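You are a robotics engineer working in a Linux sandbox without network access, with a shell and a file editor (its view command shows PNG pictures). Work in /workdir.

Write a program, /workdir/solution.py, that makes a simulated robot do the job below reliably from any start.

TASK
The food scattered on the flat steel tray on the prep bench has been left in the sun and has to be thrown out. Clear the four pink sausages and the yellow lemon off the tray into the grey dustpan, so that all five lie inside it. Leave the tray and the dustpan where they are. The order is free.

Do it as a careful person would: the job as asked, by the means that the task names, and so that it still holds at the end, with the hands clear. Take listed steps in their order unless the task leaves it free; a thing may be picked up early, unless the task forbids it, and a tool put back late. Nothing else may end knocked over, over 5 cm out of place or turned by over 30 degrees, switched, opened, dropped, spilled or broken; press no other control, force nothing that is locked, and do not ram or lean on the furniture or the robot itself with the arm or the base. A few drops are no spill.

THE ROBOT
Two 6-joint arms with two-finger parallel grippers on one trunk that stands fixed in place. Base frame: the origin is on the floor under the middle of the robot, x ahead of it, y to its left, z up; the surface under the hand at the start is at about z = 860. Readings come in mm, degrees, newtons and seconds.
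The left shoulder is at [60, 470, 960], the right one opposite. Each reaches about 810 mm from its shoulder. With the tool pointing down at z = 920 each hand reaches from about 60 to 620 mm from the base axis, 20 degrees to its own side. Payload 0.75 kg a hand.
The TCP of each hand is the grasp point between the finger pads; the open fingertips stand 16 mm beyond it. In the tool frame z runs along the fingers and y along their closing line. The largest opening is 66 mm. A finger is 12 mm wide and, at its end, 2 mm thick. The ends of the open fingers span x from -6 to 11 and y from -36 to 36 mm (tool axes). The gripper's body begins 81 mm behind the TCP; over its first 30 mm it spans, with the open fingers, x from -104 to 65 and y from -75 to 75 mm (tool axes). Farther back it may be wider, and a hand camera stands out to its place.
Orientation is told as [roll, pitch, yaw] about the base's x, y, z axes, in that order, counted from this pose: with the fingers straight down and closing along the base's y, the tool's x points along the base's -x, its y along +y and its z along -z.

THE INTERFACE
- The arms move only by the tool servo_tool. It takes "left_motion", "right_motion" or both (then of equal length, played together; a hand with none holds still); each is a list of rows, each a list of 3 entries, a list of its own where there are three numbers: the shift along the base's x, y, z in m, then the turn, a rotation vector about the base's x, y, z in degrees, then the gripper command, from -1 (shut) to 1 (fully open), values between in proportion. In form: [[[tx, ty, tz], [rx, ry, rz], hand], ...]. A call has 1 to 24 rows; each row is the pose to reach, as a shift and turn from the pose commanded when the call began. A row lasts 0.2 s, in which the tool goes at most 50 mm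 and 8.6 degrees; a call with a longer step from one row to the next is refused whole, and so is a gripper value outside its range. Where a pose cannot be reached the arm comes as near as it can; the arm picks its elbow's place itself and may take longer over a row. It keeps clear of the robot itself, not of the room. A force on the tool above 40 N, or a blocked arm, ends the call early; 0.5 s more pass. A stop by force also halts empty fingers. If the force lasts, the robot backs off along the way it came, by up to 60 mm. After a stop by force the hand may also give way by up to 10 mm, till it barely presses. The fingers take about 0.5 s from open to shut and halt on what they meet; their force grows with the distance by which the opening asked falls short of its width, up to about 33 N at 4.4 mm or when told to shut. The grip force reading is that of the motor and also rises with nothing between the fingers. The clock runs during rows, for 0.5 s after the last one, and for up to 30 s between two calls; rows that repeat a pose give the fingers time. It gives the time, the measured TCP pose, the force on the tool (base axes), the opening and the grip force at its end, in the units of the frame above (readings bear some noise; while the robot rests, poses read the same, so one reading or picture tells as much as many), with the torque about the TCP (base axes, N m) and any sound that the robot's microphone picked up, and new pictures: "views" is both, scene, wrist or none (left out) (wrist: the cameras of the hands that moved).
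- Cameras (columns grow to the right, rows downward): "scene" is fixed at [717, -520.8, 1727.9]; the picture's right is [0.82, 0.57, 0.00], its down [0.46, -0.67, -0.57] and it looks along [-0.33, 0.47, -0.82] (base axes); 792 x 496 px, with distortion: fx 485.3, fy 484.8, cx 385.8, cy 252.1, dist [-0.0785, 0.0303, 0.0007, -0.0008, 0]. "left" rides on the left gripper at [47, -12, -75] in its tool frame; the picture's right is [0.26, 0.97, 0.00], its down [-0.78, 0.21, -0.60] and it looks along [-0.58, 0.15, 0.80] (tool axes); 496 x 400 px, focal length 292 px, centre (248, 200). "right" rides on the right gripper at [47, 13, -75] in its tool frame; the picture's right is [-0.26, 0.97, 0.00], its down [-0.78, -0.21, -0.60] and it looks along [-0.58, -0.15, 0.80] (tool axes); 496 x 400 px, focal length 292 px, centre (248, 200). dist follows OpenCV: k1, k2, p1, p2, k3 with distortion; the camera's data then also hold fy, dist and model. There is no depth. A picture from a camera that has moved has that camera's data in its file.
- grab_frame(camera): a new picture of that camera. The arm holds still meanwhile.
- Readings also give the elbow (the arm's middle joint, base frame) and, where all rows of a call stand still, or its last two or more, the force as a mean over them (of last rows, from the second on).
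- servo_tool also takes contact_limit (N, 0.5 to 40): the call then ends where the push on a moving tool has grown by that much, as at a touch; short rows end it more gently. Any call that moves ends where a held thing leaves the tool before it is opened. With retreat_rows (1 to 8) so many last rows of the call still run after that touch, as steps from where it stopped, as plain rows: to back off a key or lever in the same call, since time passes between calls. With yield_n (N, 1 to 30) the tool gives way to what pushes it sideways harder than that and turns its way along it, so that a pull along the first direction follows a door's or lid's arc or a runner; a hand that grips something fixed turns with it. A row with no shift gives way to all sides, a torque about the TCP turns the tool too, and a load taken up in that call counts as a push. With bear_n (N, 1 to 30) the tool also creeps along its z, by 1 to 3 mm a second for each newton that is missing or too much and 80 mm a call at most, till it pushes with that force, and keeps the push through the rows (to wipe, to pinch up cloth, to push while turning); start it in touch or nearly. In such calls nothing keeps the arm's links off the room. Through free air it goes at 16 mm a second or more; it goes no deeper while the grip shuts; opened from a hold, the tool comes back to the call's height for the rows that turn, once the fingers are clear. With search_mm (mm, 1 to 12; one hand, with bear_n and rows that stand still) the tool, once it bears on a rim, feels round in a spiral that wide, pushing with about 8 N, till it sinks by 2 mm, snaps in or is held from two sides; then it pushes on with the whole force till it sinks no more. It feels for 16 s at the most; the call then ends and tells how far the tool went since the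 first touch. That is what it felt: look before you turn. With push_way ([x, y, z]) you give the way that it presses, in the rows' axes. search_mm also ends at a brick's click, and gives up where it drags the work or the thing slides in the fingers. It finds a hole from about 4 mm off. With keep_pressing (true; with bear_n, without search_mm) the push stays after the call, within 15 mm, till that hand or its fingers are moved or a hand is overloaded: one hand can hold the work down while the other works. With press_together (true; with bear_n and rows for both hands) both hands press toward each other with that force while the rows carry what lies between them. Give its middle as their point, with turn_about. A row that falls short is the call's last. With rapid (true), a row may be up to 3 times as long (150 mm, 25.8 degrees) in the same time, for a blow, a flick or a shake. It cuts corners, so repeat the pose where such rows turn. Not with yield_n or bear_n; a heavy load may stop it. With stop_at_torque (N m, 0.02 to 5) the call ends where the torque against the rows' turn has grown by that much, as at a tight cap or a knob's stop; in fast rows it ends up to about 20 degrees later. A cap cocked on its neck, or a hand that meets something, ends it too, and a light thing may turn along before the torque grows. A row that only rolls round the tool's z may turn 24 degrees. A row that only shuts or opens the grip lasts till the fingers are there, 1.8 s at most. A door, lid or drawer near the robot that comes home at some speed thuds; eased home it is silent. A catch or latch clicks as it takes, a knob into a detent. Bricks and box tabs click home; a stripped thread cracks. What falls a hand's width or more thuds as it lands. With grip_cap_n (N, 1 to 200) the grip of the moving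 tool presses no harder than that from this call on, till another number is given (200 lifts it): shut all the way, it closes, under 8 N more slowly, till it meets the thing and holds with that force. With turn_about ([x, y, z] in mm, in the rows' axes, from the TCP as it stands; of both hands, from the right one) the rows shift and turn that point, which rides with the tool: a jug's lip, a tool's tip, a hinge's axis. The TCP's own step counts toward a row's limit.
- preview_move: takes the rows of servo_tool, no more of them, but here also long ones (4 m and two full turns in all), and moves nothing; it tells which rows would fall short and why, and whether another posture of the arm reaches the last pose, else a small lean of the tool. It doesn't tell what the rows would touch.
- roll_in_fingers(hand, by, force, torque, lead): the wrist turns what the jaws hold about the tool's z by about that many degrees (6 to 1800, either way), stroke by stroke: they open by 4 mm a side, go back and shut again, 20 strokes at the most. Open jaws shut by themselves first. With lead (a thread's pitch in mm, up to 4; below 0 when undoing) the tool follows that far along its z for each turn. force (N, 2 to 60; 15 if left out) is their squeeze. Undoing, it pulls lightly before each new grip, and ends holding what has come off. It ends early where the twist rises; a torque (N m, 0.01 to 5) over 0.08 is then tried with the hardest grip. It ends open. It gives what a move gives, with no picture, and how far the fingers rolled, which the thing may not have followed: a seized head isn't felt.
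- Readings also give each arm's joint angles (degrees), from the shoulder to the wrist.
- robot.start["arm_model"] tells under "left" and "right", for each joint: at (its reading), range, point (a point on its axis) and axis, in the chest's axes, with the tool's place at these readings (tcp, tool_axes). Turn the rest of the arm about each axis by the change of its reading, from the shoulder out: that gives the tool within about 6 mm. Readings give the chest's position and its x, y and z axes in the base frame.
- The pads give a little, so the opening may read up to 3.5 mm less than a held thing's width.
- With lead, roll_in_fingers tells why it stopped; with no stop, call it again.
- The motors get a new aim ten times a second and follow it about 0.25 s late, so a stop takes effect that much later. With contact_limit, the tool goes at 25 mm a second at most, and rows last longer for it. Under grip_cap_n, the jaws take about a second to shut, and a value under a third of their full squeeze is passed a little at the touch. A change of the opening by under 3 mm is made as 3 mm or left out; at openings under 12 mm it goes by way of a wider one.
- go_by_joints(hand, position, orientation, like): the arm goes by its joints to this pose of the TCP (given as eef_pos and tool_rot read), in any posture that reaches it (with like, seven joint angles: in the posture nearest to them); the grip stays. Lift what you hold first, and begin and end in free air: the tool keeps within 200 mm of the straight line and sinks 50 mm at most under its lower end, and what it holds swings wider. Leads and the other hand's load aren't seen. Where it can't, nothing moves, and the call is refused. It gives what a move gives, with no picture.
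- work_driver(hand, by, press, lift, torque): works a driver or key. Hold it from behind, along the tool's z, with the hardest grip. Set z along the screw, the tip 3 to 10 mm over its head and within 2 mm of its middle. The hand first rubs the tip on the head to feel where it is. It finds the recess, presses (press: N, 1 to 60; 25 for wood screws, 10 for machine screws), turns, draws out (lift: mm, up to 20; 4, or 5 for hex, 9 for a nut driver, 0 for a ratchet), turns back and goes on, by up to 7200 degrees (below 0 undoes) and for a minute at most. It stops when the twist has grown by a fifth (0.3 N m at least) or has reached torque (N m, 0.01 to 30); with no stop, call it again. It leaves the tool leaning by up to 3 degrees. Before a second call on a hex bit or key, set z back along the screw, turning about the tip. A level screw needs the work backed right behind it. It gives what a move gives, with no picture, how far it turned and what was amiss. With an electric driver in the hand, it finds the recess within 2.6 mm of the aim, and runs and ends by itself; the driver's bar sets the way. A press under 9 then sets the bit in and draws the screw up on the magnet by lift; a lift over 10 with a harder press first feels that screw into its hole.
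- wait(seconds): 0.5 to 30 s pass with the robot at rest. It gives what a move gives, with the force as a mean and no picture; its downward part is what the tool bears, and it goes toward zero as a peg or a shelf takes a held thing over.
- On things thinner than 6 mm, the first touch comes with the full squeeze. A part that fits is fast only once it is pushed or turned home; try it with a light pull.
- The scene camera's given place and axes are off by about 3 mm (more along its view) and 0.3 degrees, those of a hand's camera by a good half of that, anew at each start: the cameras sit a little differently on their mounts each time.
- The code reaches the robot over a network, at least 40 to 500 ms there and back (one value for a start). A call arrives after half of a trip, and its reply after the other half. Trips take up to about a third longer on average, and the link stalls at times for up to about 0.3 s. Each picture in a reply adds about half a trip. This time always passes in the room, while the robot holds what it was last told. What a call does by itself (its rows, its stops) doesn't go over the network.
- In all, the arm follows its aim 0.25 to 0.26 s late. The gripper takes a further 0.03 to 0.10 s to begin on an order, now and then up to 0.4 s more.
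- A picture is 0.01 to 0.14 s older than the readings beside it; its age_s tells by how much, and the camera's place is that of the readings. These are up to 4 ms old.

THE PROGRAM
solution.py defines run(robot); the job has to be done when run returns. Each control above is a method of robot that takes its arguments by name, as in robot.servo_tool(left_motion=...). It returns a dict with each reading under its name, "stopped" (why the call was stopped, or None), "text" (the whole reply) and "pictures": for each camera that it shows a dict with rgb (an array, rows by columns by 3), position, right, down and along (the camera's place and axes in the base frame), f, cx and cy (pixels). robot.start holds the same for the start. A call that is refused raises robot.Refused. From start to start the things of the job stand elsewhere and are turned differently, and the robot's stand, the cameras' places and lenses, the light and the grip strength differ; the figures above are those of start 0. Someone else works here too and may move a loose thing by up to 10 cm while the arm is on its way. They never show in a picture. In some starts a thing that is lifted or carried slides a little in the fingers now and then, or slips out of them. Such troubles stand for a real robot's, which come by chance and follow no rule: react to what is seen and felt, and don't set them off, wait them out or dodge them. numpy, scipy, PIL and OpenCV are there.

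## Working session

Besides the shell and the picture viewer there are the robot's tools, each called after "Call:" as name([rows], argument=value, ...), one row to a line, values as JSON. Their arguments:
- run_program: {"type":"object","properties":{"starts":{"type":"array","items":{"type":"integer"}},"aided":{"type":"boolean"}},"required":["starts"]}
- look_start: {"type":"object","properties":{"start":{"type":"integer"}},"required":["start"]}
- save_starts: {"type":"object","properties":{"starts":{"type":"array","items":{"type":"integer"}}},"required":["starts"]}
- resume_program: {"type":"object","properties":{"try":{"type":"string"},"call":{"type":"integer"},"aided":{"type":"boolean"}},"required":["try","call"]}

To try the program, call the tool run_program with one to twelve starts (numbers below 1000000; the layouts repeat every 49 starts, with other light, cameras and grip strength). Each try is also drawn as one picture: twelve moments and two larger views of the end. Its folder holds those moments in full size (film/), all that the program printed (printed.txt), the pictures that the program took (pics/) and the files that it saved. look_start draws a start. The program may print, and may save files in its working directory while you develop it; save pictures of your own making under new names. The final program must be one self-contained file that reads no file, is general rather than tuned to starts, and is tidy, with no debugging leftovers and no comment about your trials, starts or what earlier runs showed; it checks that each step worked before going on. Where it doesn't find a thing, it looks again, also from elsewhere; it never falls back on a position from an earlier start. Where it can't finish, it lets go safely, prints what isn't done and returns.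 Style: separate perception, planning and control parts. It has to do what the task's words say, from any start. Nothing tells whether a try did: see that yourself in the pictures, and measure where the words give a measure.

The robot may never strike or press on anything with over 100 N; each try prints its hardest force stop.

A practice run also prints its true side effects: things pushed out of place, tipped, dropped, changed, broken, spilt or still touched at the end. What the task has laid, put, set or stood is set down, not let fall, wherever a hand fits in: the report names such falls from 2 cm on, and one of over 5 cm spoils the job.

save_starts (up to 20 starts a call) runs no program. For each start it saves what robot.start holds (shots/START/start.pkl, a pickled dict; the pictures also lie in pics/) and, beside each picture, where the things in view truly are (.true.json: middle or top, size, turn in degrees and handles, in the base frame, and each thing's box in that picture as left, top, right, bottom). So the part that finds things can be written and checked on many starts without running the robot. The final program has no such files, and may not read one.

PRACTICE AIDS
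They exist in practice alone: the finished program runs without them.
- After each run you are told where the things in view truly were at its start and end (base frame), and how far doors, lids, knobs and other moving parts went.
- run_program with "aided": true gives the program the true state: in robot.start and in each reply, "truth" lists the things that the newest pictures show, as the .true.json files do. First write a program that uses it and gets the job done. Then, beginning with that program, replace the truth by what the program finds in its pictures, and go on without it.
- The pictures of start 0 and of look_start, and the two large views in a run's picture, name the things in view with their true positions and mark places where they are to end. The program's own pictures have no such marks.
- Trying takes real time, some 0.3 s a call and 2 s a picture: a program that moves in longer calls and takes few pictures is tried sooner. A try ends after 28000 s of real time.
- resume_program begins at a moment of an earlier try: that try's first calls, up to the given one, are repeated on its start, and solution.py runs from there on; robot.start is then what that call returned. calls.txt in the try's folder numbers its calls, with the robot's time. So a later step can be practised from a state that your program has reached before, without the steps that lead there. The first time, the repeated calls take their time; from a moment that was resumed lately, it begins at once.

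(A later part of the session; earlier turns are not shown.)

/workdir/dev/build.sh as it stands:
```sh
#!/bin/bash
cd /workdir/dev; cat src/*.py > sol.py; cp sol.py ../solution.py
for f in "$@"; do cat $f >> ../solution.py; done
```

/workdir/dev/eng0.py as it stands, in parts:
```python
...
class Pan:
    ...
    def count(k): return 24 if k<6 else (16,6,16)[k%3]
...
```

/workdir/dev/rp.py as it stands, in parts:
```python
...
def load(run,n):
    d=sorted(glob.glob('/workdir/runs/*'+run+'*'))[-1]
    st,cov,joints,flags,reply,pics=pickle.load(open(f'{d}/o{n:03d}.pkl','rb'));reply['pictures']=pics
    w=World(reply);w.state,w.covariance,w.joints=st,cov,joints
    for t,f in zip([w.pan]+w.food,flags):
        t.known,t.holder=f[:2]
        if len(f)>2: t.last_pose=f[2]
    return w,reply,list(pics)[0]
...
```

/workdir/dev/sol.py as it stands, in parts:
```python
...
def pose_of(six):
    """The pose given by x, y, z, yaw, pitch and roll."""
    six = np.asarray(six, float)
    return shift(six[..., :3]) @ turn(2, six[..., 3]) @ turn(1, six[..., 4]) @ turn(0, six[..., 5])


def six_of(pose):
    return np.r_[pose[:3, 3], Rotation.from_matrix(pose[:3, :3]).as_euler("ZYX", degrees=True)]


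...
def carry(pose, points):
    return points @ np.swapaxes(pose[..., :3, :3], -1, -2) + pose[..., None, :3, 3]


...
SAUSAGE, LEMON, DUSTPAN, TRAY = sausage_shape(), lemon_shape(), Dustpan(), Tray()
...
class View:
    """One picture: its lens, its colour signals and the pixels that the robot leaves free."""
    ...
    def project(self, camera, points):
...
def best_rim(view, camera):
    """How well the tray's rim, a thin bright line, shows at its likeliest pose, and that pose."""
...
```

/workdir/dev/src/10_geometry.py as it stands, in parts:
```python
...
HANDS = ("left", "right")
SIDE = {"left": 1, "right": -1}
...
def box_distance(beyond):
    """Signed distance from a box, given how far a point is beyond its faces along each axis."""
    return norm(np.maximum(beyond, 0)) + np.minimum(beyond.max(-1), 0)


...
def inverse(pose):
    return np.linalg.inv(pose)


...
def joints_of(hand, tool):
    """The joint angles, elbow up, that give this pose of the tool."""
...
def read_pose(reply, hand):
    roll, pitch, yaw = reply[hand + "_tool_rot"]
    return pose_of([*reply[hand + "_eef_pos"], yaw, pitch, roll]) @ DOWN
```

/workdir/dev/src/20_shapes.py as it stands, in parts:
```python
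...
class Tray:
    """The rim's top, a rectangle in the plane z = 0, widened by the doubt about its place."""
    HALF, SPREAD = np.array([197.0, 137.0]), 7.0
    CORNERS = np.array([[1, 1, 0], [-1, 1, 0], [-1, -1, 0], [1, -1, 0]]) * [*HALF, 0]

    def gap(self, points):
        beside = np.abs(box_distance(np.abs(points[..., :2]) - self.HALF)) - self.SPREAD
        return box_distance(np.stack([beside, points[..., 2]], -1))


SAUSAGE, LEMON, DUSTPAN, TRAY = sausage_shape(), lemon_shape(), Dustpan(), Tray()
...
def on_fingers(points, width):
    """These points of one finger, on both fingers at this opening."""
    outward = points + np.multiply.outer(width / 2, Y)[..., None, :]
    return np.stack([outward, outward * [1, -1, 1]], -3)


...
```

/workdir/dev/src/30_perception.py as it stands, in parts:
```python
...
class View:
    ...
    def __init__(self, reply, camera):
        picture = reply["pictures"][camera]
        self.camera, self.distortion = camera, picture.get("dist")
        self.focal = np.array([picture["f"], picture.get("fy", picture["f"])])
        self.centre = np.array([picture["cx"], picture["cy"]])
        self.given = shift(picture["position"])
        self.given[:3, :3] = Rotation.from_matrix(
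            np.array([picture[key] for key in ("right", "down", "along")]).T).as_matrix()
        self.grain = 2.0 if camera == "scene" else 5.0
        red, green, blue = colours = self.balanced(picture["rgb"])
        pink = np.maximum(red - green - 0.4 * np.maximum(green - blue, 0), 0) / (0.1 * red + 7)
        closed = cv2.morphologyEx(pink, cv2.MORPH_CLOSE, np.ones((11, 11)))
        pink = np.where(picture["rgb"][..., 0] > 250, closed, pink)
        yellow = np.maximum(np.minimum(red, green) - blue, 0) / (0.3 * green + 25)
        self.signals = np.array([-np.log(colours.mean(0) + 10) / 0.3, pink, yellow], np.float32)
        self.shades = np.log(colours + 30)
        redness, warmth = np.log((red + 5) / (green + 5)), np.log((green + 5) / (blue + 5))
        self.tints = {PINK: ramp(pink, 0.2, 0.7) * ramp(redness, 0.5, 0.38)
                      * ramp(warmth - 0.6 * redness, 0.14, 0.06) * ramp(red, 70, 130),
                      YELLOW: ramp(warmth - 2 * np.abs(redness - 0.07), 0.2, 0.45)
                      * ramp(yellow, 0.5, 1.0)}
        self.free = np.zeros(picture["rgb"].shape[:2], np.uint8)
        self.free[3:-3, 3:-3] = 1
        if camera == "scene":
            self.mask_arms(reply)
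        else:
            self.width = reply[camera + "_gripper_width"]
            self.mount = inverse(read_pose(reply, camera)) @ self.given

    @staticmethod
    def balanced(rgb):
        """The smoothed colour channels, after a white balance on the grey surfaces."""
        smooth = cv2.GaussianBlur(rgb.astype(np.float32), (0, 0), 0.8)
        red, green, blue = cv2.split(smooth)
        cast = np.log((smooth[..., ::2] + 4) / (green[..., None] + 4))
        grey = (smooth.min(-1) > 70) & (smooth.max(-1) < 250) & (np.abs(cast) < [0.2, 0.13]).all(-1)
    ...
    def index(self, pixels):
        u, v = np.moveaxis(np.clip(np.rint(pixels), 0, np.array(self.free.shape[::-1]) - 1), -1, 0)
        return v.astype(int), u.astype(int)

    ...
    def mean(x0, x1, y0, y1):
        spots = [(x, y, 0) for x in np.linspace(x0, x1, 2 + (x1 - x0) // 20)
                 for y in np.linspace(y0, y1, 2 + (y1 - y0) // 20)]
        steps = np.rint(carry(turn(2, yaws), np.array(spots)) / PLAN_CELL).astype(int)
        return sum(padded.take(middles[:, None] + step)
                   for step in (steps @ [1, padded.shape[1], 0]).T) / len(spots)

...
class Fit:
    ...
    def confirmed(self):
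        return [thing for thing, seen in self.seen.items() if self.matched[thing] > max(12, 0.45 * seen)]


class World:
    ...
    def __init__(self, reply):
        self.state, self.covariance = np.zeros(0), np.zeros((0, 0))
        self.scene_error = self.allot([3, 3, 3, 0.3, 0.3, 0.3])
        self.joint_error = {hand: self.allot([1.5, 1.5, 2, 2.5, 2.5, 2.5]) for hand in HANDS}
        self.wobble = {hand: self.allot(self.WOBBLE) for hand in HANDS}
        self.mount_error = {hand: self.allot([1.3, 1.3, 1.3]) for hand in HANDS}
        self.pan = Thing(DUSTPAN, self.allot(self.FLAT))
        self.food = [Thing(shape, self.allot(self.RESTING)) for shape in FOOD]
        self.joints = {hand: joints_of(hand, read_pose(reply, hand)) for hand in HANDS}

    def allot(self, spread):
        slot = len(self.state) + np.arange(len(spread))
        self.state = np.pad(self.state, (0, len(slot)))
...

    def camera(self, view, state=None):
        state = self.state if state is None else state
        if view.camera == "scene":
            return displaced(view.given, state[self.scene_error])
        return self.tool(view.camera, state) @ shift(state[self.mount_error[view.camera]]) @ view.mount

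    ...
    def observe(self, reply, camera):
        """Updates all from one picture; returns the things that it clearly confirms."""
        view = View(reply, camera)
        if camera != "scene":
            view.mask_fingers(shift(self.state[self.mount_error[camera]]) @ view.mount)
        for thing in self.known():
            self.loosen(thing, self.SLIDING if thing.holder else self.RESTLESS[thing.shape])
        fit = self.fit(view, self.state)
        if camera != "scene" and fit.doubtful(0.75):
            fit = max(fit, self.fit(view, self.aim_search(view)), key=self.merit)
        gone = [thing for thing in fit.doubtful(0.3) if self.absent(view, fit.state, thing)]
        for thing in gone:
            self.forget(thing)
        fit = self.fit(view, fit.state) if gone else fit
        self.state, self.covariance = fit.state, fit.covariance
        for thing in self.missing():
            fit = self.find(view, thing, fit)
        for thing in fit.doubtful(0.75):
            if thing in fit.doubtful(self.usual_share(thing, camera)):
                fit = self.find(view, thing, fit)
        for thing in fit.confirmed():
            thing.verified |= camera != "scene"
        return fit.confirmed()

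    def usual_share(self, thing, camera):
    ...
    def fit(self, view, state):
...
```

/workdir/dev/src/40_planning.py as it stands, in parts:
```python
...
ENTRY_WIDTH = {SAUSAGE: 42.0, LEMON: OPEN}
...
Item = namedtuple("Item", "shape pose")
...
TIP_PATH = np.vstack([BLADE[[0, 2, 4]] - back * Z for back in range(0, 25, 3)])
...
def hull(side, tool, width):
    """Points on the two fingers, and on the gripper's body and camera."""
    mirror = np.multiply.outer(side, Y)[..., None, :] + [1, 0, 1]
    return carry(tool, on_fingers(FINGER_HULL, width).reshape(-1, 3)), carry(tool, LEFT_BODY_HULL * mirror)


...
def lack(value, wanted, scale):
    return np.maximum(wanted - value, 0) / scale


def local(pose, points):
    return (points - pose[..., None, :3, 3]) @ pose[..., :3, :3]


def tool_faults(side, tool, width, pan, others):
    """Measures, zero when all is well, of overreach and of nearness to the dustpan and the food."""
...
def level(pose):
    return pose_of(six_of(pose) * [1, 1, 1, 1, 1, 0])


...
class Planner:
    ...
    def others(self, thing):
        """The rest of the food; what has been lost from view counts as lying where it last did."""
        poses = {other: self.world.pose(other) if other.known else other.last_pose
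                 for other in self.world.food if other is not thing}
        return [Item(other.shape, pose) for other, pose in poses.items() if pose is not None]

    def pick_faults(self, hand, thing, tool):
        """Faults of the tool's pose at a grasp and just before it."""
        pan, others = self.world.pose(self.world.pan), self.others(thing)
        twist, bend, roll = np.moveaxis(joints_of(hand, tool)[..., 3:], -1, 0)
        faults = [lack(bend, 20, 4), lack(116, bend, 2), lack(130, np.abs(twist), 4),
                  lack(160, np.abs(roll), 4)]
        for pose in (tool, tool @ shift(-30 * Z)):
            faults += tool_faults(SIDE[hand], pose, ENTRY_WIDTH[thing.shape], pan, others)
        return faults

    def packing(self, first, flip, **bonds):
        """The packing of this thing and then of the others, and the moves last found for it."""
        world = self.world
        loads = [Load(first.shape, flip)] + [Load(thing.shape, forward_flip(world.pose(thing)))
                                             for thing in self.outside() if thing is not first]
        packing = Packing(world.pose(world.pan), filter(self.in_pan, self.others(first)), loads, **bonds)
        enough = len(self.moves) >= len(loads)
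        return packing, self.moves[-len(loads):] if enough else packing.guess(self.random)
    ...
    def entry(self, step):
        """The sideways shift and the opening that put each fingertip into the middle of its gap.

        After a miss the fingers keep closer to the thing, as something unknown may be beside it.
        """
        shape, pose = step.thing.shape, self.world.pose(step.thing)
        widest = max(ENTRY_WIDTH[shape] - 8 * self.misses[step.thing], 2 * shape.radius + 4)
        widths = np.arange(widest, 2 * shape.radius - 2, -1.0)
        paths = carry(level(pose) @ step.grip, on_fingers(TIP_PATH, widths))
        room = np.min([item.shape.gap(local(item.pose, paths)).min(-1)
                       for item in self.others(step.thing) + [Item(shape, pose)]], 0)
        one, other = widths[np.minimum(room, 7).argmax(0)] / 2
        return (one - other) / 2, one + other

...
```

```bash
cd /workdir/dev; cat src/50_*.py src/60_*.py
```

```text
# ================================================================ control

ROW_TIME, MOST_ROWS = 0.2, 24
BEARING_FORCE = 11.0


def route(hand, start, end, longest, widest):
    """Steps along a straight line, turning the way that the wrist's range allows."""
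    ends = np.array([six_of(pose @ DOWN) for pose in (start, end)])
    for six, pose in zip(ends, (start, end)):
        waist = joints_of(hand, pose)[0]
        six[3] = (six[3] - waist + 180) % 360 - 180 + waist
    change = ends[1] - ends[0]
    count = int(max(norm(change[:3]) / longest, norm(change[3:]) / widest)) + 1
    return pose_of(np.linspace(*ends, count + 1)[1:]) @ DOWN


def friction(hand, joints):
    """The lead, in degrees, that each joint needs before it moves."""
    radius = norm(wrist_offset(SIDE[hand], forward(hand, joints))[:2])
    return np.array([0.13, 0.45 + radius / 680, 0.3, 0.15, 0.2, 0.1])


def sag(hand, tool):
    """The shift and turn that make up for the outstretched arm's sag."""
    outward = (tool[:3, 3] - shoulder_at(SIDE[hand])) * [1, 1, 0]
    radius, outward = norm(outward), unit(outward)
    return np.r_[2 * outward + 0.05 * (radius - 370) * Z, 0.0043 * (radius - 315) * np.cross(outward, Z)]


class Arms:
    """Moves the hands to true poses, leading each joint by what friction and sag hold back."""

    def __init__(self, robot, world):
        self.robot, self.world, self.reply = robot, world, robot.start
        self.command = {hand: read_pose(self.reply, hand) for hand in HANDS}
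        self.opening = {hand: OPEN for hand in HANDS}
        self.bias = {hand: np.zeros(6) for hand in HANDS}
        self.sense = {hand: np.zeros(6) for hand in HANDS}

    def width(self, hand):
        return self.reply[hand + "_gripper_width"]

    def bears(self, hand):
        """Whether something pushes the hand up by more than the joints' friction accounts for."""
        return self.reply[hand + "_contact_force"][2] > BEARING_FORCE

    def send(self, hand, commands, **options):
        """Plays commanded poses; tells whether they all ran."""
        for first in range(0, len(commands), MOST_ROWS):
            batch = commands[first:first + MOST_ROWS]
            steps = [difference(self.command[hand], pose) for pose in batch]
            grip = 2 * self.opening[hand] / OPEN - 1
            rows = [[(step[:3] / 1000).tolist(), step[3:].tolist(), grip] for step in steps]
            self.reply = self.robot.servo_tool(**{hand + "_motion": rows}, **options)
            self.world.follow(self.reply)
            if self.reply["stopped"]:
                self.command[hand] = read_pose(self.reply, hand)
                self.bias[hand], self.sense[hand] = np.zeros(6), np.zeros(6)
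                return False
            self.command[hand] = batch[-1]
        return True

    def lead(self, hand):
        """How far each joint's command, less the sag, is ahead of its reading."""
        command = self.command[hand]
        return joints_of(hand, displaced(command, -sag(hand, command))) - self.world.joints[hand]

    def move(self, hand, target, speed):
        """Goes straight to a true pose; tells whether nothing stopped the hand."""
        world, commands = self.world, [self.command[hand]]
        start, lead = world.joints[hand], self.lead(hand)
        sense, turned = self.sense[hand].copy(), start.copy()
        for pose in route(hand, world.tool(hand), target, speed * ROW_TIME, 7.0):
            joints = world.joints_for(hand, pose)
            moving = np.abs(joints - turned) > 0.08
            sense[moving], turned[moving] = np.sign(joints - turned)[moving], joints[moving]
            lead = np.where(moving, self.bias[hand] + sense * friction(hand, joints), lead)
            led = forward(hand, joints + lead)
            commands += between(commands[-1], displaced(led, sag(hand, led)), 48.0, 8.4)
        if not self.send(hand, commands[1:] + commands[-1:]):
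            return False
        surprise = self.lead(hand) - sense * friction(hand, world.joints[hand]) - self.bias[hand]
        self.bias[hand] += 0.6 * surprise * (turned != start)
        self.sense[hand] = sense
        return True

    def settle(self, hand, target, speed=60.0, within=1.2):
        """Moves to a true pose, or down onto what is in the way; tells whether no stop came."""
        for _ in range(4):
            error = difference(self.world.tool(hand), target)
            if norm(error[:3]) < within and norm(error[3:]) < 1 or error[2] < 0 and self.bears(hand):
                break
            if not self.move(hand, target, speed):
                return False
        return True

    def grip(self, hand, opening, **options):
        self.opening[hand] = opening
        return self.send(hand, 3 * [self.command[hand]], **options)

    def look(self, camera):
        """Takes a picture; returns the things that it confirms."""
        picture = self.robot.grab_frame(camera=camera)
        return self.world.observe({**self.reply, "pictures": picture["pictures"]}, camera)


# ================================================================ the job

PARKED = {hand: tool_pose([250, 330 * SIDE[hand], 1120]) for hand in HANDS}
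SEARCH_SPOTS = [(x, y) for y in (-90, 90, -250, 250) for x in (340, 580)]
DRAWN_BACK = 380.0
HELD_WIDTH = {SAUSAGE: (17.0, 30.0), LEMON: (46.0, 63.0)}
GRIP_FORCE = 12.0
MOST_STEPS = 24


def nearer_hand(spot):
    return "left" if spot[1] > 0 else "right"


def is_near(expected, pose):
    change = difference(expected, pose)
    return norm(change[:2]) < 12 and abs(change[5]) < 20


class Job:
    def __init__(self, robot):
        self.world = World(robot.start)
        self.arms, self.planner = Arms(robot, self.world), Planner(self.world)
        self.active = set(HANDS)
        for camera in ("scene",) + HANDS:
            self.world.observe(robot.start, camera)

    # ---- getting about

    def rise(self, hand):
        tool = self.world.tool(hand)
        clear = self.planner.raised(hand, tool)
        return clear[2, 3] < tool[2, 3] + 8 or self.arms.move(hand, clear, 80)

    def travel(self, hand, target, speed=170.0):
        """Goes to a pose in free air, with the other hand out of the way."""
        self.park(OTHER[hand])
        self.active.add(hand)
        tries = 1 if self.world.held(hand) else 2
        return any(self.rise(hand) and self.arms.move(hand, target, speed) for _ in range(tries))

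    def park(self, hand):
        if hand in self.active and self.rise(hand):
            self.arms.opening[hand] = OPEN
            if self.arms.move(hand, PARKED[hand], 200):
                self.active.remove(hand)

    # ---- looking

    def view(self, spot, hand=None, swing=0.0):
        """Looks at a spot from above; returns the things that the picture confirms."""
        hand = hand or nearer_hand(spot)
        self.travel(hand, lookout(hand, np.asarray(spot), swing=swing))
        return self.arms.look(hand)

    def overview(self):
        for hand in HANDS:
            self.park(hand)
        return self.arms.look("scene")

    def pan_middle(self):
        return (self.world.pose(self.world.pan) @ shift(40 * X))[:3, 3]

    def see_pan(self, hand):
        """Tells whether new pictures show the dustpan, if need be with this hand drawn back."""
        pan, tool = self.world.pan, self.world.tool(hand)
        if pan in self.arms.look("scene") + self.arms.look(hand):
            return True
        self.travel(hand, shift(min(DRAWN_BACK - tool[0, 3], 0) * X) @ tool, 110)
        return pan in self.arms.look("scene")

    def verify(self):
        """Has a hand's camera confirm the food that only the scene camera has shown."""
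        world = self.world
        for thing in world.food:
            if thing.known and not thing.verified:
                self.view(world.pose(thing)[:3, 3])
                if not thing.verified:
                    world.forget(thing)

    def search(self):
        """Looks for what is missing: where it was last seen, from afar, and then all over."""
        world = self.world
        self.verify()
        for thing in world.missing():
            if not thing.known and thing.last_pose is not None:
                self.view(thing.last_pose[:3, 3])
        if world.missing():
            self.overview()
            self.verify()
        for swing, spot in product((0, 25), SEARCH_SPOTS):
            if world.missing():
                self.view(spot, swing=swing * SIDE[nearer_hand(spot)])

    def survey(self):
        """Finds everything and has a closer look at it."""
        self.search()
        food = [self.world.pose(thing)[:3, 3] for thing in self.world.food if thing.known]
        if food and self.world.pan.known:
            hand = nearer_hand(self.pan_middle())
            self.view(np.mean(food, 0), hand)
            self.view(self.pan_middle(), hand)

    def inspect(self):
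        """Tells whether new pictures show all the food in the dustpan."""
        seen = set()
        for hand in sorted(HANDS, key=lambda hand: hand not in self.active):
            if not seen.issuperset(self.world.food):
                seen.update(self.view(self.pan_middle(), hand))
        if not seen.issuperset(self.world.food):
            seen.update(self.overview())
        for thing in set(self.world.food) - seen:
            self.world.forget(thing)
        return all(map(self.planner.is_inside, self.world.food))

    # ---- handling

    def holds(self, thing):
        least, most = HELD_WIDTH[thing.shape]
        return least < self.arms.width(thing.holder) < most

    def approach(self, step):
        """Brings the fingers round a thing, looking on the way; tells whether they got there."""
        world, arms, hand, thing = self.world, self.arms, step.hand, step.thing
        planned, seen = level(world.pose(thing)), False
        if not self.travel(hand, self.planner.raised(hand, planned @ step.grip @ shift(-70 * Z))):
            return False
        for distance in (45, 22, 11, 0, 0):
            world.loosen(thing, World.NUDGED[thing.shape])
            seen |= thing in arms.look(hand)
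            if distance < 45 and not seen:
                world.forget(thing)
            pose = level(world.pose(thing))
            if not (thing.known and world.pan.known and is_near(planned, pose)):
                return False
            aside, width = self.planner.entry(step)
            if abs(width - arms.opening[hand]) > 3:
                arms.opening[hand] = width
            target = pose @ step.grip @ shift([0, aside, -distance])
            if not arms.settle(hand, target, within=1.2 + distance / 12):
                return False
            if arms.bears(hand):
                return distance + (world.tool(hand) - target)[2, 3] < 5
        return True

    def pick(self, step):
        """Grasps a thing; tells whether the hand holds it."""
        world, arms, hand, thing = self.world, self.arms, step.hand, step.thing
        if self.approach(step):
            opening = arms.opening[hand]
            arms.grip(hand, 0, grip_cap_n=GRIP_FORCE)
            world.grasp(thing, hand)
            if self.holds(thing):
                arms.look(hand)
                return True
            arms.grip(hand, opening)
            world.forget(thing)
        self.planner.misses[thing] += 1
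        self.withdraw(hand)
        return False

    def withdraw(self, hand):
        self.rise(hand)
        self.arms.opening[hand] = OPEN

    def hover(self, step, effort):
        """Carries the held thing to above its place; tells whether it got there."""
        planner, hand = self.planner, step.hand
        if step.stand is None:
            planner.choose_place(step, effort)
        above = planner.raised(hand, planner.release_pose(step))
        return self.travel(hand, above, 110) and self.holds(step.thing)

    def aim(self, step):
        """Brings the held thing above a place that a new picture has confirmed."""
        world, hand = self.world, step.hand
        if not (self.rise(hand) and self.holds(step.thing)):
            return False
        self.arms.look(hand)
        if step.stand is not None:
            return self.hover(step, 0)
        if not ((world.pan.known or self.see_pan(hand)) and self.hover(step, 2)):
            return False
        expected = world.pose(world.pan)
        return self.see_pan(hand) and is_near(expected, world.pose(world.pan)) and self.hover(step, 0)

    def lower(self, step):
        """Lowers the held thing to its place, looking on the way; tells whether it got there."""
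        world, arms, hand = self.world, self.arms, step.hand
        planned = self.planner.release_pose(step)
        for height in (30, 8, 0):
            goal = self.planner.release_pose(step)
            if norm(difference(planned, goal)[:3]) > 10:
                return False
            target = lifted(hand, goal, height)
            if not (arms.settle(hand, target, within=1.5 + height / 15) and self.holds(step.thing)):
                return False
            if height:
                arms.look(hand)
            if step.stand is None and not world.pan.known:
                return False
        return True

    def let_go(self, thing):
        """Opens the fingers, after lowering a thing that is still high, and takes the hand away."""
        world, arms, hand = self.world, self.arms, thing.holder
        held, height = self.holds(thing), underside(thing.shape, world.pose(thing)) - TRAY_FLOOR
        if held and height > 22 and not arms.bears(hand):
            arms.move(hand, shift((5 - height) * Z) @ world.tool(hand), 40)
        for other in world.known():
            world.loosen(other, World.NUDGED[other.shape])
        world.put(thing, resting(thing.shape, world.pose(thing)), World.RELEASED[thing.shape])
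        if held:
            arms.grip(hand, RELEASE_WIDTH[thing.shape])
        else:
            world.forget(thing)
        self.withdraw(hand)

    def deliver(self, step):
        """Sets the held thing down at its place or, failing that, back where it came from."""
        world, hand, thing = self.world, step.hand, step.thing
        back = step._replace(stand=level(world.pose(thing)))
        for attempt in (step, step, step, step, back, back):
            if self.aim(attempt) and self.lower(attempt):
                break
            self.arms.grip(hand, 0)
            if not self.holds(thing):
                break
        spot = world.pose(thing)[:3, 3]
        self.let_go(thing)
        if thing not in self.view(spot, hand):
            world.forget(thing)

    # ---- the whole

    def work(self):
        """Tells whether all the food has been seen lying in the dustpan."""
        self.survey()
        for _ in range(MOST_STEPS):
            self.search()
            if not self.world.pan.known:
                return False
            if self.planner.outside():
                step = self.planner.next_step()
                if self.pick(step):
                    self.deliver(step)
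            elif self.world.missing():
                return False
            elif self.inspect():
                return True
        return False

    def finish(self):
        """Leaves the hands empty and clear of everything."""
        for hand in HANDS:
            for thing in self.world.held(hand):
                self.let_go(thing)
        for hand in HANDS:
            self.park(hand)

    def shortfall(self):
        if not self.world.pan.known:
            return "the dustpan wasn't found."
        left = [thing.shape.name + ("" if thing.known else " (not found)")
                for thing in self.world.food if not self.planner.is_inside(thing)]
        return "not seen in the dustpan: " + ", ".join(left) if left else "the last check wasn't made."


def run(robot):
    job, done = Job(robot), False
    for stage in (job.work, job.finish):
        try:
            done = stage() or done
        except robot.Refused as refusal:
            print("The robot refused a call:", refusal)
    print("The four sausages and the lemon lie in the dustpan." if done else "Not done: " + job.shortfall())
```

```bash
cd /workdir/dev; cat tr1.py; echo ------; cat x9.py; echo -----; cat trace.py; echo ----; cat util.py; echo; cat mv.py; cat bl.py
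```

```text
import os;os.environ['OMP_NUM_THREADS']='1'
from sol import *; import pickle,json,glob,time
np.set_printoptions(precision=1,suppress=True,linewidth=200)
def show(n,v,cam,c,yaw):
    t=time.time();s,P=best_rim(v,cam);six=six_of(P)
    v.blot(v.free,cam,np.array([[c[0],c[1],870.]]),[230]);s2,_=best_rim(v,cam)
    return f'{n}:{s:.2f}/{s2:.2f}({six[0]-c[0]:.0f},{six[1]-c[1]:.0f},{(six[3]-yaw+90)%180-90:.0f})',time.time()-t
out=[]
for k in range(30):
    r=pickle.load(open(f'/workdir/shots/{k}/start.pkl','rb'));v=View(r,'scene')
    t=json.load(open(glob.glob(f'/workdir/shots/{k}/pics/*scene*.true.json')[0]));t=t if isinstance(t,list) else list(t.values())[-1]
    x=[x for x in t if 'tray' in x['name']][0];o,dt=show(k,v,v.given,x['centre'],x['yaw']);out.append(o)
print(*out,dt);out=[]
for d in sorted(glob.glob('/workdir/runs/023*')):
  for f in sorted(glob.glob(d+'/o*.pkl'))[:60]:
    st,cov,joints,flags,r,pics=pickle.load(open(f,'rb'));r['pictures']=pics
    x=[x for x in r.get('truth') or [] if 'tray' in x['name']]
    if 'scene' in pics and x: v=View(r,'scene');out.append(show(d[-3:]+'.'+f[-7:-4],v,v.given,x[0]['centre'],x[0]['yaw'])[0])
print(*out)
------

# ---- fault injection: the outer sausages are first pushed against the tray's rim
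_sv = Job.survey
def _survey(j):
    _sv(j); w = j.world
    S = sorted([t for t in w.food if t.shape is SAUSAGE], key=lambda t: w.pose(t)[1, 3])
    r = np.random.default_rng(int(abs(j.arms.robot.start['left_eef_pos'][0]) * 10))
    for t, s in ((S[0], -1), (S[3], 1)):
        p = w.pose(t)[:3, 3]; h = "right" if s < 0 else "left"
        a = tool_pose([p[0], p[1] - s * 26, BENCH + 24], -90 * s); j.arms.opening[h] = 50
        j.travel(h, shift(70 * Z) @ a); j.arms.look(h); j.arms.settle(h, shift(25 * Z) @ a); j.arms.settle(h, a)
        b = shift([0, s * (PUSH + r.uniform(-10, 3)), 0]) @ a
        j.arms.settle(h, b, 20); j.arms.move(h, shift([0, -s * 8, 70]) @ b, 60); j.park(h)
    for t in w.food: w.forget(t); t.last_pose = None
    T("PUSHED"); _sv(j)
Job.survey = _survey
PUSH = 61
-----


# ---- development tracing
import pickle as _pk, time as _tm
np.set_printoptions(precision=1, suppress=True, linewidth=220)
_LOG = open("trace.txt", "w"); _N = [0]
def T(*a): print(*a, file=_LOG, flush=True)
def _draw(w, reply, cam):
    v = View(reply, cam)
    if cam != 'scene': v.mask_fingers(shift(w.state[w.mount_error[cam]]) @ v.mount)
    im = reply['pictures'][cam]['rgb'][..., ::-1].copy()
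    for th, P, uv, n, g in w.outlines(v, w.state):
        off, wt = v.nearest_edges(th.shape.signal, uv, n, 3, True)
        for u, a, o in zip(uv, wt, off): cv2.circle(im, tuple(int(round(x * 8)) for x in u), 10, (0, 200, 0) if a > 0.4 and abs(o) < 2.5 else (0, 0, 255), -1, cv2.LINE_AA, 3)
    cv2.putText(im, f"{_N[0]}", (5, im.shape[0] - 10), 0, 0.8, (255, 255, 0), 2)
    cv2.imwrite(f"v{_N[0]:03d}.jpg", im)
_obs = World.observe
def _observe(w, reply, cam):
    _N[0] += 1; t0 = _tm.process_time(); before = w.tool(cam) if cam != 'scene' else None
    _pk.dump((w.state, w.covariance, w.joints, [(t.known, t.holder, t.last_pose) for t in [w.pan] + w.food], {k: v for k, v in reply.items() if k != 'pictures'}, {cam: reply['pictures'][cam]}), open(f"o{_N[0]:03d}.pkl", "wb"))
    out = _obs(w, reply, cam); _draw(w, reply, cam)
    T(f"  look {_N[0]} {cam} t={reply['t']:.0f} cpu={_tm.process_time()-t0:.1f}", ''.join('+' if t in out else ('.' if t.known else 'X') for t in [w.pan] + w.food), '' if before is None else difference(before, w.tool(cam)))
    return out
World.observe = _observe
_mv = Arms.move
def _move(a, hand, wps, *args, **kw):
    ok = _mv(a, hand, wps, *args, **kw); r = a.reply
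    T(f"  move {hand[0]} to", wps[:3, 3], 'err', difference(wps, a.world.tool(hand)), 'F', np.array(r[hand + '_contact_force']), 'w', r[hand + '_gripper_width'], 'd', round(norm(wrist_offset(SIDE[hand], read_pose(r, hand)))), r['stopped'] or '')
    return ok
Arms.move = _move
_gr = Arms.grip
def _grip(a, hand, opening, **kw):
    ok = _gr(a, hand, opening, **kw); r = a.reply
    T(f"  grip {hand[0]} {opening} {kw} ->", r[hand + '_gripper_width'], r[hand + '_finger_force'], r['stopped'] or '')
    return ok
Arms.grip = _grip
_ns = Planner.next_step
def _next_step(p):
    t0 = _tm.process_time(); s = _ns(p)
    T("STEP", s.hand, s.thing.shape.name, p.world.food.index(s.thing), s.flip, 'at', six_of(p.world.pose(s.thing)), 'relay to ' + str(six_of(s.stand)) if s.stand is not None else '', f"cpu={_tm.process_time()-t0:.0f}")
    T("   ", str(p.moves).replace("\n", "\n    "))
    return s
Planner.next_step = _next_step
_se = Packing.search
def _search(pk, *a):
    c, m = _se(pk, *a); T(f"   search n={len(m)} side={pk.side} cost={c:.1f} worst={pk.faults(m.ravel()).max():.1f}", m[0]); return c, m
Packing.search = _search
def _wrap(cls, name):
    f = getattr(cls, name)
    def g(self, *a, **k):
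        T(name.upper()); r = f(self, *a, **k); T(name.upper(), '->', r); return r
    setattr(cls, name, g)
for _n in ('approach', 'aim', 'see_pan', 'lower', 'inspect'): _wrap(Job, _n)
_vw = Job.view
def _view(j, spot, *a, **k):
    T('VIEW', np.array(spot), __import__('sys')._getframe(1).f_code.co_name); return _vw(j, spot, *a, **k)
Job.view = _view
_ob2 = World.observe
def _observe2(w, reply, cam):
    out = _ob2(w, reply, cam)
    for t in w.food:
        if t.holder: T("     inhand", w.state[t.slot])
    tr = reply.get('truth')
    if tr:
        s = []
        for t in w.known():
            six = six_of(w.pose(t)); c = [x for x in tr if x['name'] == t.shape.name]
            if c:
                x = min(c, key=lambda x: norm(x['centre'] - six[:3]))
                d = six[:3] - x['centre'] - [0, 0, -32 * (t is w.pan)] - 3 * (t.shape is LEMON) * w.pose(t)[:3, 0]
                if norm(d) < 35: s.append(f"{([w.pan]+w.food).index(t)}:{d[0]:.0f},{d[1]:.0f},{d[2]:.0f},{(six[3]-x.get('yaw',0)+90)%180-90:.0f}")
        T("     vs truth", *s)
    return out
World.observe = _observe2
def _look(a, camera):
    p = a.robot.grab_frame(camera=camera)
    return a.world.observe({**a.reply, "pictures": p["pictures"], "truth": p.get("truth")}, camera)
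Arms.look = _look
_en = Planner.entry
def _entry(p, s):
    r = _en(p, s)
    if r[1] < ENTRY_WIDTH[s.thing.shape]: T("     entry", *r)
    return r
Planner.entry = _entry
----
import numpy as np, cv2, json, pickle
def load(i):
    s=pickle.load(open(f'/workdir/shots/{i}/start.pkl','rb'))
    t=json.load(open(f'/workdir/shots/{i}/pics/000_scene.true.json'))['things']
    return s,t
def proj(p,X):
    d=np.asarray(X,float)-p['position']
    x=d@p['right']/(d@p['along']); y=d@p['down']/(d@p['along'])
    if p.get('dist') is not None:
        k1,k2,p1,p2,k3=p['dist']; r=x*x+y*y; g=1+k1*r+k2*r*r+k3*r**3
        x,y=x*g+2*p1*x*y+p2*(r+2*x*x), y*g+p1*(r+2*y*y)+2*p2*x*y
    return np.stack([p['cx']+p['f']*x,p['cy']+p.get('fy',p['f'])*y],-1)

"""when did unheld things truly move"""
import pickle,glob,sys,numpy as np
for d in sorted(sum([glob.glob('/workdir/runs/'+a+'*') for a in sys.argv[1:]],[])):
    known=[];out=[]
    for n,f in enumerate(sorted(glob.glob(d+'/o*.pkl')),1):
        st,cov,joints,flags,reply,pics=pickle.load(open(f,'rb'))
        tr=[t for t in reply.get('truth') or [] if t['name'] in('sausage','lemon','dustpan','steel tray','potato')]
        tcp=[np.array(reply[h+'_eef_pos']) for h in('left','right') if reply[h+'_gripper_width']<60 and reply[h+'_finger_force']>3]
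        used=[]
        for t in sorted(tr,key=lambda t:min([np.linalg.norm(k['c']-t['centre']) for k in known if k['name']==t['name']],default=0)):
            c=np.array(t['centre'],float);held=any(f[1] for f in flags) and t['name'] in('sausage','lemon') and any(np.linalg.norm(c-p)<55 for p in tcp) and c[2]>879+16*(t['name']=='lemon')
            C=[k for k in known if k['name']==t['name'] and not any(k is u for u in used)]
            if not C or (t['name']=='sausage' and sum(k['name']=='sausage' for k in known)<4 and min(np.linalg.norm(k['c']-c) for k in C)>30):
                k=dict(name=t['name'],c=c,n=n,held=False);known.append(k);used.append(k);continue
            H=[k for k in C if k['held']]
            k=H[0] if held and H else min(C,key=lambda k:np.linalg.norm(k['c']-c));used.append(k);D=c-k['c']
            if not held and np.linalg.norm(D[:2] if k['held'] else D)>(6 if k['held'] else 2.5): out.append(f"{k['n']}-{n}:{t['name'][0]}{'*' if k['held'] else ''}({D[0]:.0f},{D[1]:.0f},{D[2]:.0f})")
            k.update(c=c,n=n,held=held)
    print(d.split('/')[-1],*out)
import glob,re,sys,numpy as np
np.set_printoptions(precision=1,suppress=True,linewidth=200)
R=[]
for f in sorted(sum([glob.glob(f'/workdir/runs/{r}*/trace.txt') for r in sys.argv[1:]],[])):
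    on=False
    for n,l in enumerate(open(f),1):
        if l.startswith('APPROACH'): on='->' not in l
        m=re.match(r'  move . to \[(.*?)\] err \[(.*?)\] F \[(.*?)\] w (\S+) d (\d+)',l)
        if on and m:
            p,e,F=[np.array(x.split(),float) for x in m.groups()[:3]]
            if p[2]<925:
                R.append([p[2],e[2],F[2],np.hypot(*F[:2]),int(m[5])])
                if F[2]>8.5: print(f[14:-10],n,p,e[:3],F,m[4],m[5])
R=np.array(R);print(len(R),np.percentile(R,[1,50,95,99],axis=0))
```

```bash
cd /workdir/dev; ./build.sh; cat > tr2.py <<'EOF'
import os;os.environ['OMP_NUM_THREADS']='1'
from sol import *; import pickle,json,glob,time
np.set_printoptions(precision=1,suppress=True,linewidth=200)
ims=[]
for k in [int(a) for a in __import__('sys').argv[1:]]:
    r=pickle.load(open(f'/workdir/shots/{k}/start.pkl','rb'));v=View(r,'scene')
    t=json.load(open(glob.glob(f'/workdir/shots/{k}/pics/*scene*.true.json')[0]))['things']
    x=[x for x in t if 'tray' in x['name']][0]
    s,P=best_rim(v,v.given)
    im=cv2.resize(r['pictures']['scene']['rgb'][...,::-1],None,fx=3,fy=3,interpolation=cv2.INTER_CUBIC)
    Q=pose_of([*x['centre'][:2],880,x['yaw']+90*0,0,0])
    for pose,col in((P,(0,0,255)),(Q,(0,200,0))):
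        for u in v.project(v.given,carry(pose,TRAY.CORNERS)): cv2.circle(im,tuple(int(a*3+1) for a in u),2,col,-1)
    c=(v.project(v.given,Q[None,:3,3])[0]*3).astype(int)
    ims.append(im[c[1]-290:c[1]+290,c[0]-370:c[0]+370]); print(k,s,six_of(P),x['centre'],x['yaw'],x['size'])
cv2.imwrite('m0.png',np.vstack([np.hstack(ims[i:i+2]) for i in range(0,len(ims),2)]))
EOF
python3 tr2.py 10 0 5 14; python3 tr1.py | head -1
```

```text
10 0.46007672 [357.5 112.5 880.   90.    0.    0. ] [350.0, 80.0, 870.0] -90.0 [400.0, 280.0, 20.0]
0 0.50967515 [347.5 -22.5 880.   90.    0.    0. ] [350.0, -20.0, 870.0] -90.0 [400.0, 280.0, 20.0]
5 0.5108492 [350.   22.5 880.   89.    0.    0. ] [350.0, 30.0, 870.0] -90.0 [400.0, 280.0, 20.0]
14 0.6010708 [360.   72.5 880.   90.    0.    0. ] [350.0, 80.0, 870.0] -90.0 [400.0, 280.0, 20.0]
0:0.51/0.23(-2,-2,0) 1:0.50/0.25(-10,-15,0) 2:0.62/0.22(2,0,0) 3:0.48/0.23(-2,-2,0) 4:0.51/0.22(-8,8,0) 5:0.51/0.25(0,-8,-1) 6:0.55/0.26(2,-5,0) 7:0.47/0.22(-12,0,0) 8:0.51/0.31(-8,-12,0) 9:0.53/0.23(0,0,0) 10:0.46/0.31(8,32,0) 11:0.53/0.21(2,-10,0) 12:0.51/0.26(-5,0,0) 13:0.48/0.27(-8,0,0) 14:0.60/0.20(10,-8,0) 15:0.52/0.22(-2,-5,0) 16:0.48/0.17(-8,12,0) 17:0.49/0.19(-8,12,0) 18:0.48/0.21(-15,8,0) 19:0.50/0.28(-2,2,0) 20:0.50/0.30(0,-5,0) 21:0.59/0.18(5,8,0) 22:0.49/0.21(-8,12,0) 23:0.55/0.30(8,2,0) 24:0.54/0.21(-2,0,0) 25:0.51/0.23(0,2,0) 26:0.55/0.24(-8,-5,0) 27:0.59/0.23(5,-10,0) 28:0.35/0.33(5,8,0) 29:0.50/0.22(0,15,0) 2.202721118927002
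```

View /workdir/dev/m0.png

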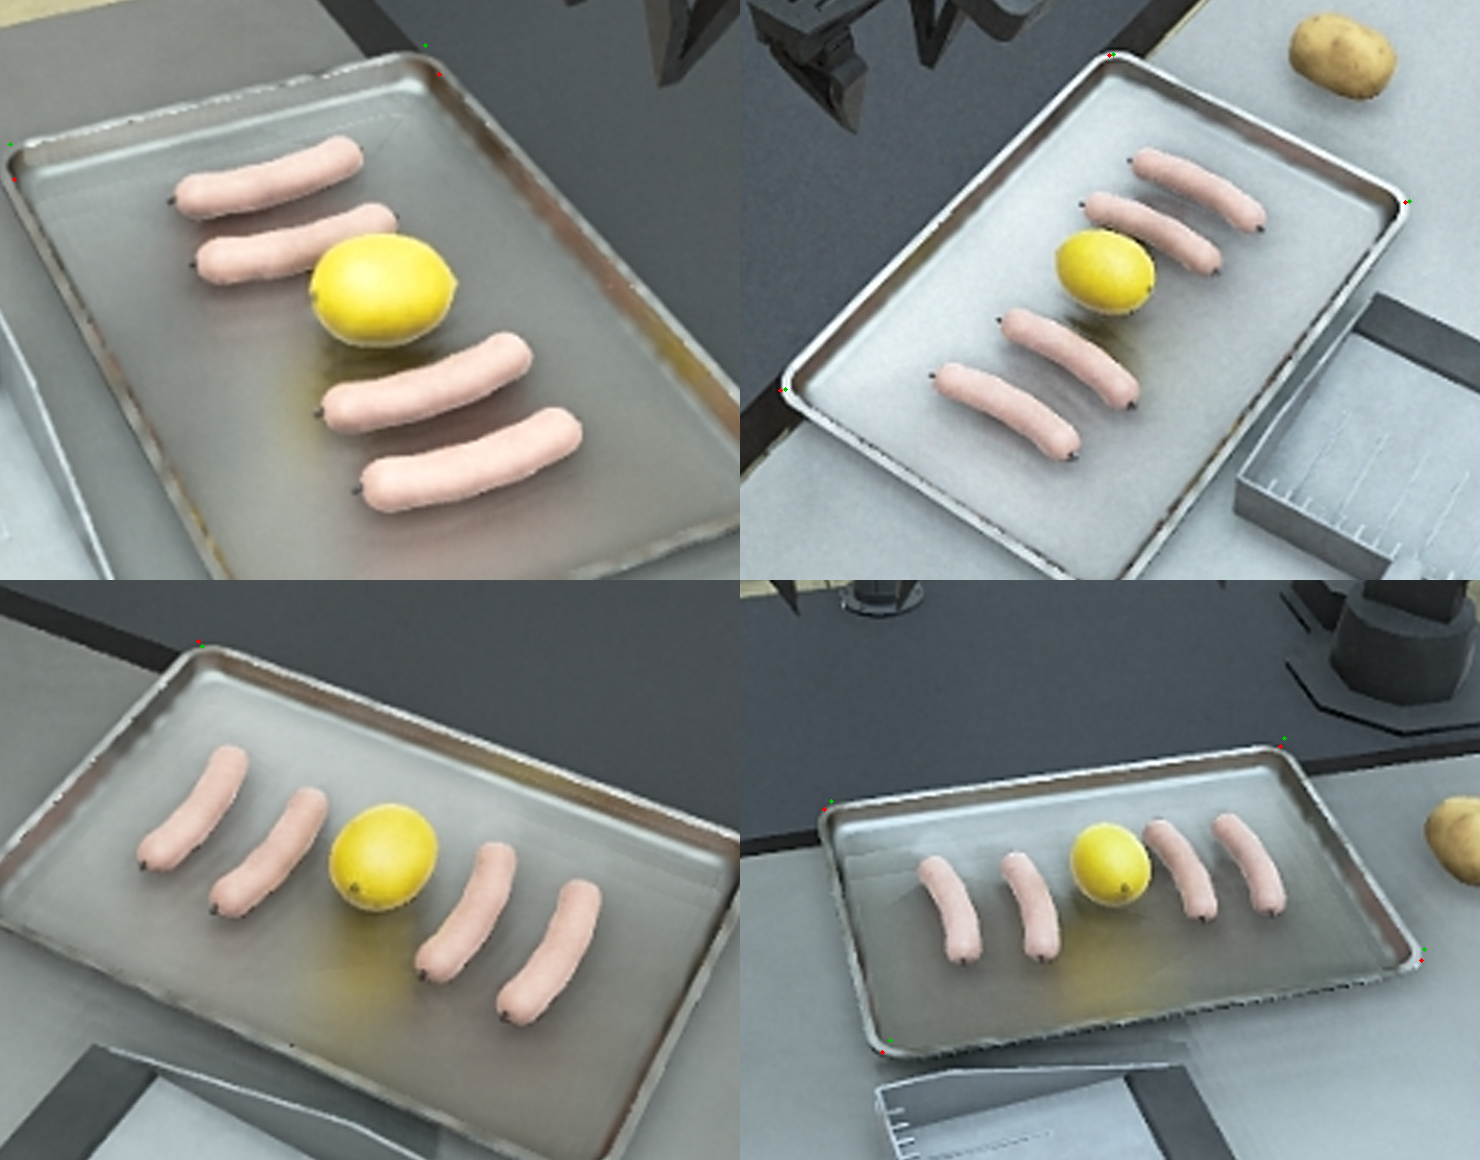

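```bash
cd /workdir/dev; python3 - <<'EOF'
s=open('tr3.py').read()
s=s[:s.index('for rects in')]+'''print([k for k,v,c,p in D if np.isnan(p).any()])
for rects in [[(h,i,1)] for h in (878,880,882) for i in (-1,-2,-3,-4)]+[[(880,-2,1),(865,i,w)] for i in (4,6,8) for w in (.5,)]:
    R=np.array([[*rim(v,c,rects),*p[:2]] for k,v,c,p in D]);E=np.nan_to_num(R[:,1:3]-R[:,4:])
    print(rects,'score',R[:,0].min().round(2),R[:,0].mean().round(3),'rms',np.sqrt((E**2).mean(0)),'max',np.abs(E).max(0),'yaw',np.abs(R[:,3]-90).max(), [D[i][0] for i in np.flatnonzero(np.abs(E).max(1)>6)])
'''
open('tr3.py','w').write(s)
EOF
python3 tr3.py
```

```text
[3]
[(878, -1, 1)] score 0.34 0.53 rms [1.5 3.5] max [5.1 7.2] yaw 1.0 [14, 22, 29]
[(878, -2, 1)] score 0.42 0.674 rms [0.9 1.5] max [2.6 4.7] yaw 0.0 []
[(878, -3, 1)] score 0.42 0.674 rms [0.9 1.5] max [2.6 4.7] yaw 1.0 []
[(878, -4, 1)] score 0.44 0.688 rms [0.9 1.5] max [2.6 3. ] yaw 1.0 []
[(880, -1, 1)] score 0.34 0.556 rms [1.7 2.6] max [5.1 5.2] yaw 1.0 []
[(880, -2, 1)] score 0.45 0.698 rms [2.  1.5] max [3.5 3.6] yaw 0.0 []
[(880, -3, 1)] score 0.45 0.698 rms [2.  1.5] max [3.5 3.6] yaw 0.0 []
[(880, -4, 1)] score 0.45 0.704 rms [1.7 1.5] max [2.8 3.6] yaw 1.0 []
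[(882, -1, 1)] score 0.35 0.581 rms [3.1 3. ] max [5.1 7.7] yaw 1.0 [10, 28]
[(882, -2, 1)] score 0.46 0.715 rms [3.2 2.4] max [5.5 6.1] yaw 0.0 [10]
[(882, -3, 1)] score 0.46 0.715 rms [3.2 2.4] max [5.5 6.1] yaw 0.0 [10]
[(882, -4, 1)] score 0.46 0.718 rms [3.1 2.4] max [5.5 6.1] yaw 1.0 [10]
[(880, -2, 1), (865, 4, 0.5)] score 0.53 0.852 rms [2.1 2. ] max [3.5 5.2] yaw 0.0 []
[(880, -2, 1), (865, 6, 0.5)] score 0.51 0.848 rms [2.2 1.8] max [3.3 3.9] yaw 0.0 []
[(880, -2, 1), (865, 8, 0.5)] score 0.51 0.848 rms [2.2 1.8] max [3.3 3.9] yaw 0.0 []
```

```bash
cd /workdir/dev; rm -rf src_v4; cp -r src src_v4; python3 - <<'EOF'
import re
def sub(f,a,b):
    s=open('src/'+f).read(); assert s.count(a)==1,(f,a,s.count(a)); open('src/'+f,'w').write(s.replace(a,b))
sub('20_shapes.py','''    """The rim's top, a rectangle in the plane z = 0, widened by the doubt about its place."""
    HALF, SPREAD = np.array([197.0, 137.0]), 7.0
    CORNERS = np.array([[1, 1, 0], [-1, 1, 0], [-1, -1, 0], [1, -1, 0]]) * [*HALF, 0]

    def gap(self, points):
        beside = np.abs(box_distance(np.abs(points[..., :2]) - self.HALF)) - self.SPREAD
        return box_distance(np.stack([beside, points[..., 2]], -1))
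''','''    """A rectangular rim whose top lies in the plane z = 0."""
    HALF, WALL, DOUBT = np.array([200.0, 140.0]), 6.0, 4.0
    CORNERS = np.array([[1, 1, 0], [-1, 1, 0], [-1, -1, 0], [1, -1, 0]]) * [*HALF, 0]

    def gap(self, points):
        """Signed distance of points from the rim, widened by the doubt about its place."""
        beside = np.abs(box_distance(np.abs(points[..., :2]) - self.HALF) + self.WALL / 2)
        return box_distance(np.stack([beside - self.WALL / 2 - self.DOUBT, points[..., 2]], -1))
''')
sub('30_perception.py','''        self.joints = {hand: joints_of(hand, read_pose(reply, hand)) for hand in HANDS}

''','''        self.joints = {hand: joints_of(hand, read_pose(reply, hand)) for hand in HANDS}
        self.tray_sighting = None

''')
sub('30_perception.py','''    def camera(self, view, state=None):
''','''    def tray_pose(self):
        """Where the scene camera last showed the tray's rim, or None."""
        if self.tray_sighting is None:
            return None
        view, seen = self.tray_sighting
        return self.camera(view) @ seen

    def camera(self, view, state=None):
''')
sub('30_perception.py','''        for thing in fit.confirmed():
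            thing.verified |= camera != "scene"
        return fit.confirmed()
''','''        if camera == "scene":
            self.find_tray(view)
        for thing in fit.confirmed():
            thing.verified |= camera != "scene"
        return fit.confirmed()

    def find_tray(self, view):
        camera = self.camera(view)
        score, pose = best_rim(view, camera)
        if score > 0.4:
            self.tray_sighting = view, inverse(camera) @ pose
''')
sub('40_planning.py','''            faults += tool_faults(SIDE[hand], pose, ENTRY_WIDTH[thing.shape], pan, others)
        return faults
''','''            faults += tool_faults(SIDE[hand], pose, ENTRY_WIDTH[thing.shape], pan, others)
        fingers = hull(SIDE[hand], tool, 2 * thing.shape.radius)[0]
        return faults + [lack(self.rim_room(fingers), 3, 3)]

    def rim_room(self, points):
        tray = self.world.tray_pose()
        if tray is None:
            return np.full(points.shape[:-2], np.inf)
        return TRAY.gap(local(tray, points)).min(-1)
''')
sub('40_planning.py','''        widths = np.arange(widest, 2 * shape.radius - 2, -1.0)
        paths = carry(level(pose) @ step.grip, on_fingers(TIP_PATH, widths))
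        room = np.min([item.shape.gap(local(item.pose, paths)).min(-1)
                       for item in self.others(step.thing) + [Item(shape, pose)]], 0)
        one, other = widths[np.minimum(room, 7).argmax(0)] / 2
''','''        widths = np.arange(widest, 2 * shape.radius - 5, -1.0)
        paths = carry(level(pose) @ step.grip, on_fingers(TIP_PATH, widths))
        rooms = [item.shape.gap(local(item.pose, paths)).min(-1)
                 for item in self.others(step.thing) + [Item(shape, pose)]]
        within_rim = np.minimum.accumulate(self.rim_room(paths)[::-1])[::-1]
        one, other = widths[np.min(rooms + [np.minimum(within_rim, 7)], 0).argmax(0)] / 2
''')
sub('60_job.py','HELD_WIDTH = {SAUSAGE: (17.0, 30.0)','HELD_WIDTH = {SAUSAGE: (17.0, 26.5)')
sub('60_job.py','(45, 22, 11, 0, 0)','(45, 22, 15, 8, 0, 0)')
EOF
./build.sh trace.py x9.py; python3 tr1.py | tail -1; grep -h "grip . 0 " ../runs/0{14,15,16,17,18,19,20,21,22,23}*/trace.txt | awk '{for(i=1;i<=NF;i++) if($i=="->") print int($(i+1))}' | sort -n | uniq -c | tr '\n' ';'
```

```text
100.001:0.54/0.24(-12,-8,0) 100.008:0.54/0.24(-12,-8,0) 100.023:0.50/0.24(-14,-0,0) 100.035:0.51/0.24(-14,-0,0) 100.050:0.44/0.25(-12,1,0) 102.001:0.78/0.23(8,2,0) 102.008:0.74/0.23(8,2,0) 102.028:0.48/0.23(6,1,0) 102.040:0.54/0.23(6,2,0) 102.052:0.42/0.23(6,2,0) 104.001:0.52/0.32(-5,12,0) 104.008:0.53/0.32(-5,-10,0) 104.030:0.31/0.31(393,-244,-89) 104.043:0.31/0.31(393,-244,-89) 104.055:0.31/0.31(393,-244,-89) 107.001:0.71/0.30(0,0,0) 107.008:0.71/0.30(0,-2,0) 107.019:0.31/0.30(159,-168,-43) 107.021:0.30/0.30(390,-418,-64) 107.023:0.30/0.30(392,-418,-64) 107.025:0.30/0.30(392,-418,-65) 107.027:0.30/0.30(394,-418,-65) 107.029:0.30/0.30(394,-418,-65) 107.031:0.30/0.30(394,-420,-65) 107.033:0.30/0.30(390,-140,-65) 107.038:0.68/0.30(-2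,-2,0) t98.001:0.59/0.22(-5,8,0) t98.008:0.62/0.22(-5,6,0) t98.025:0.58/0.19(-5,4,0) t98.037:0.60/0.21(-5,4,0) t98.048:0.34/0.25(-6,5,1)
     46 0;      1 20;      2 21;     51 22;    207 23;     17 24;      5 29;      1 31;      2 51;     26 52;      4 53;     13 54;     19 55;
```

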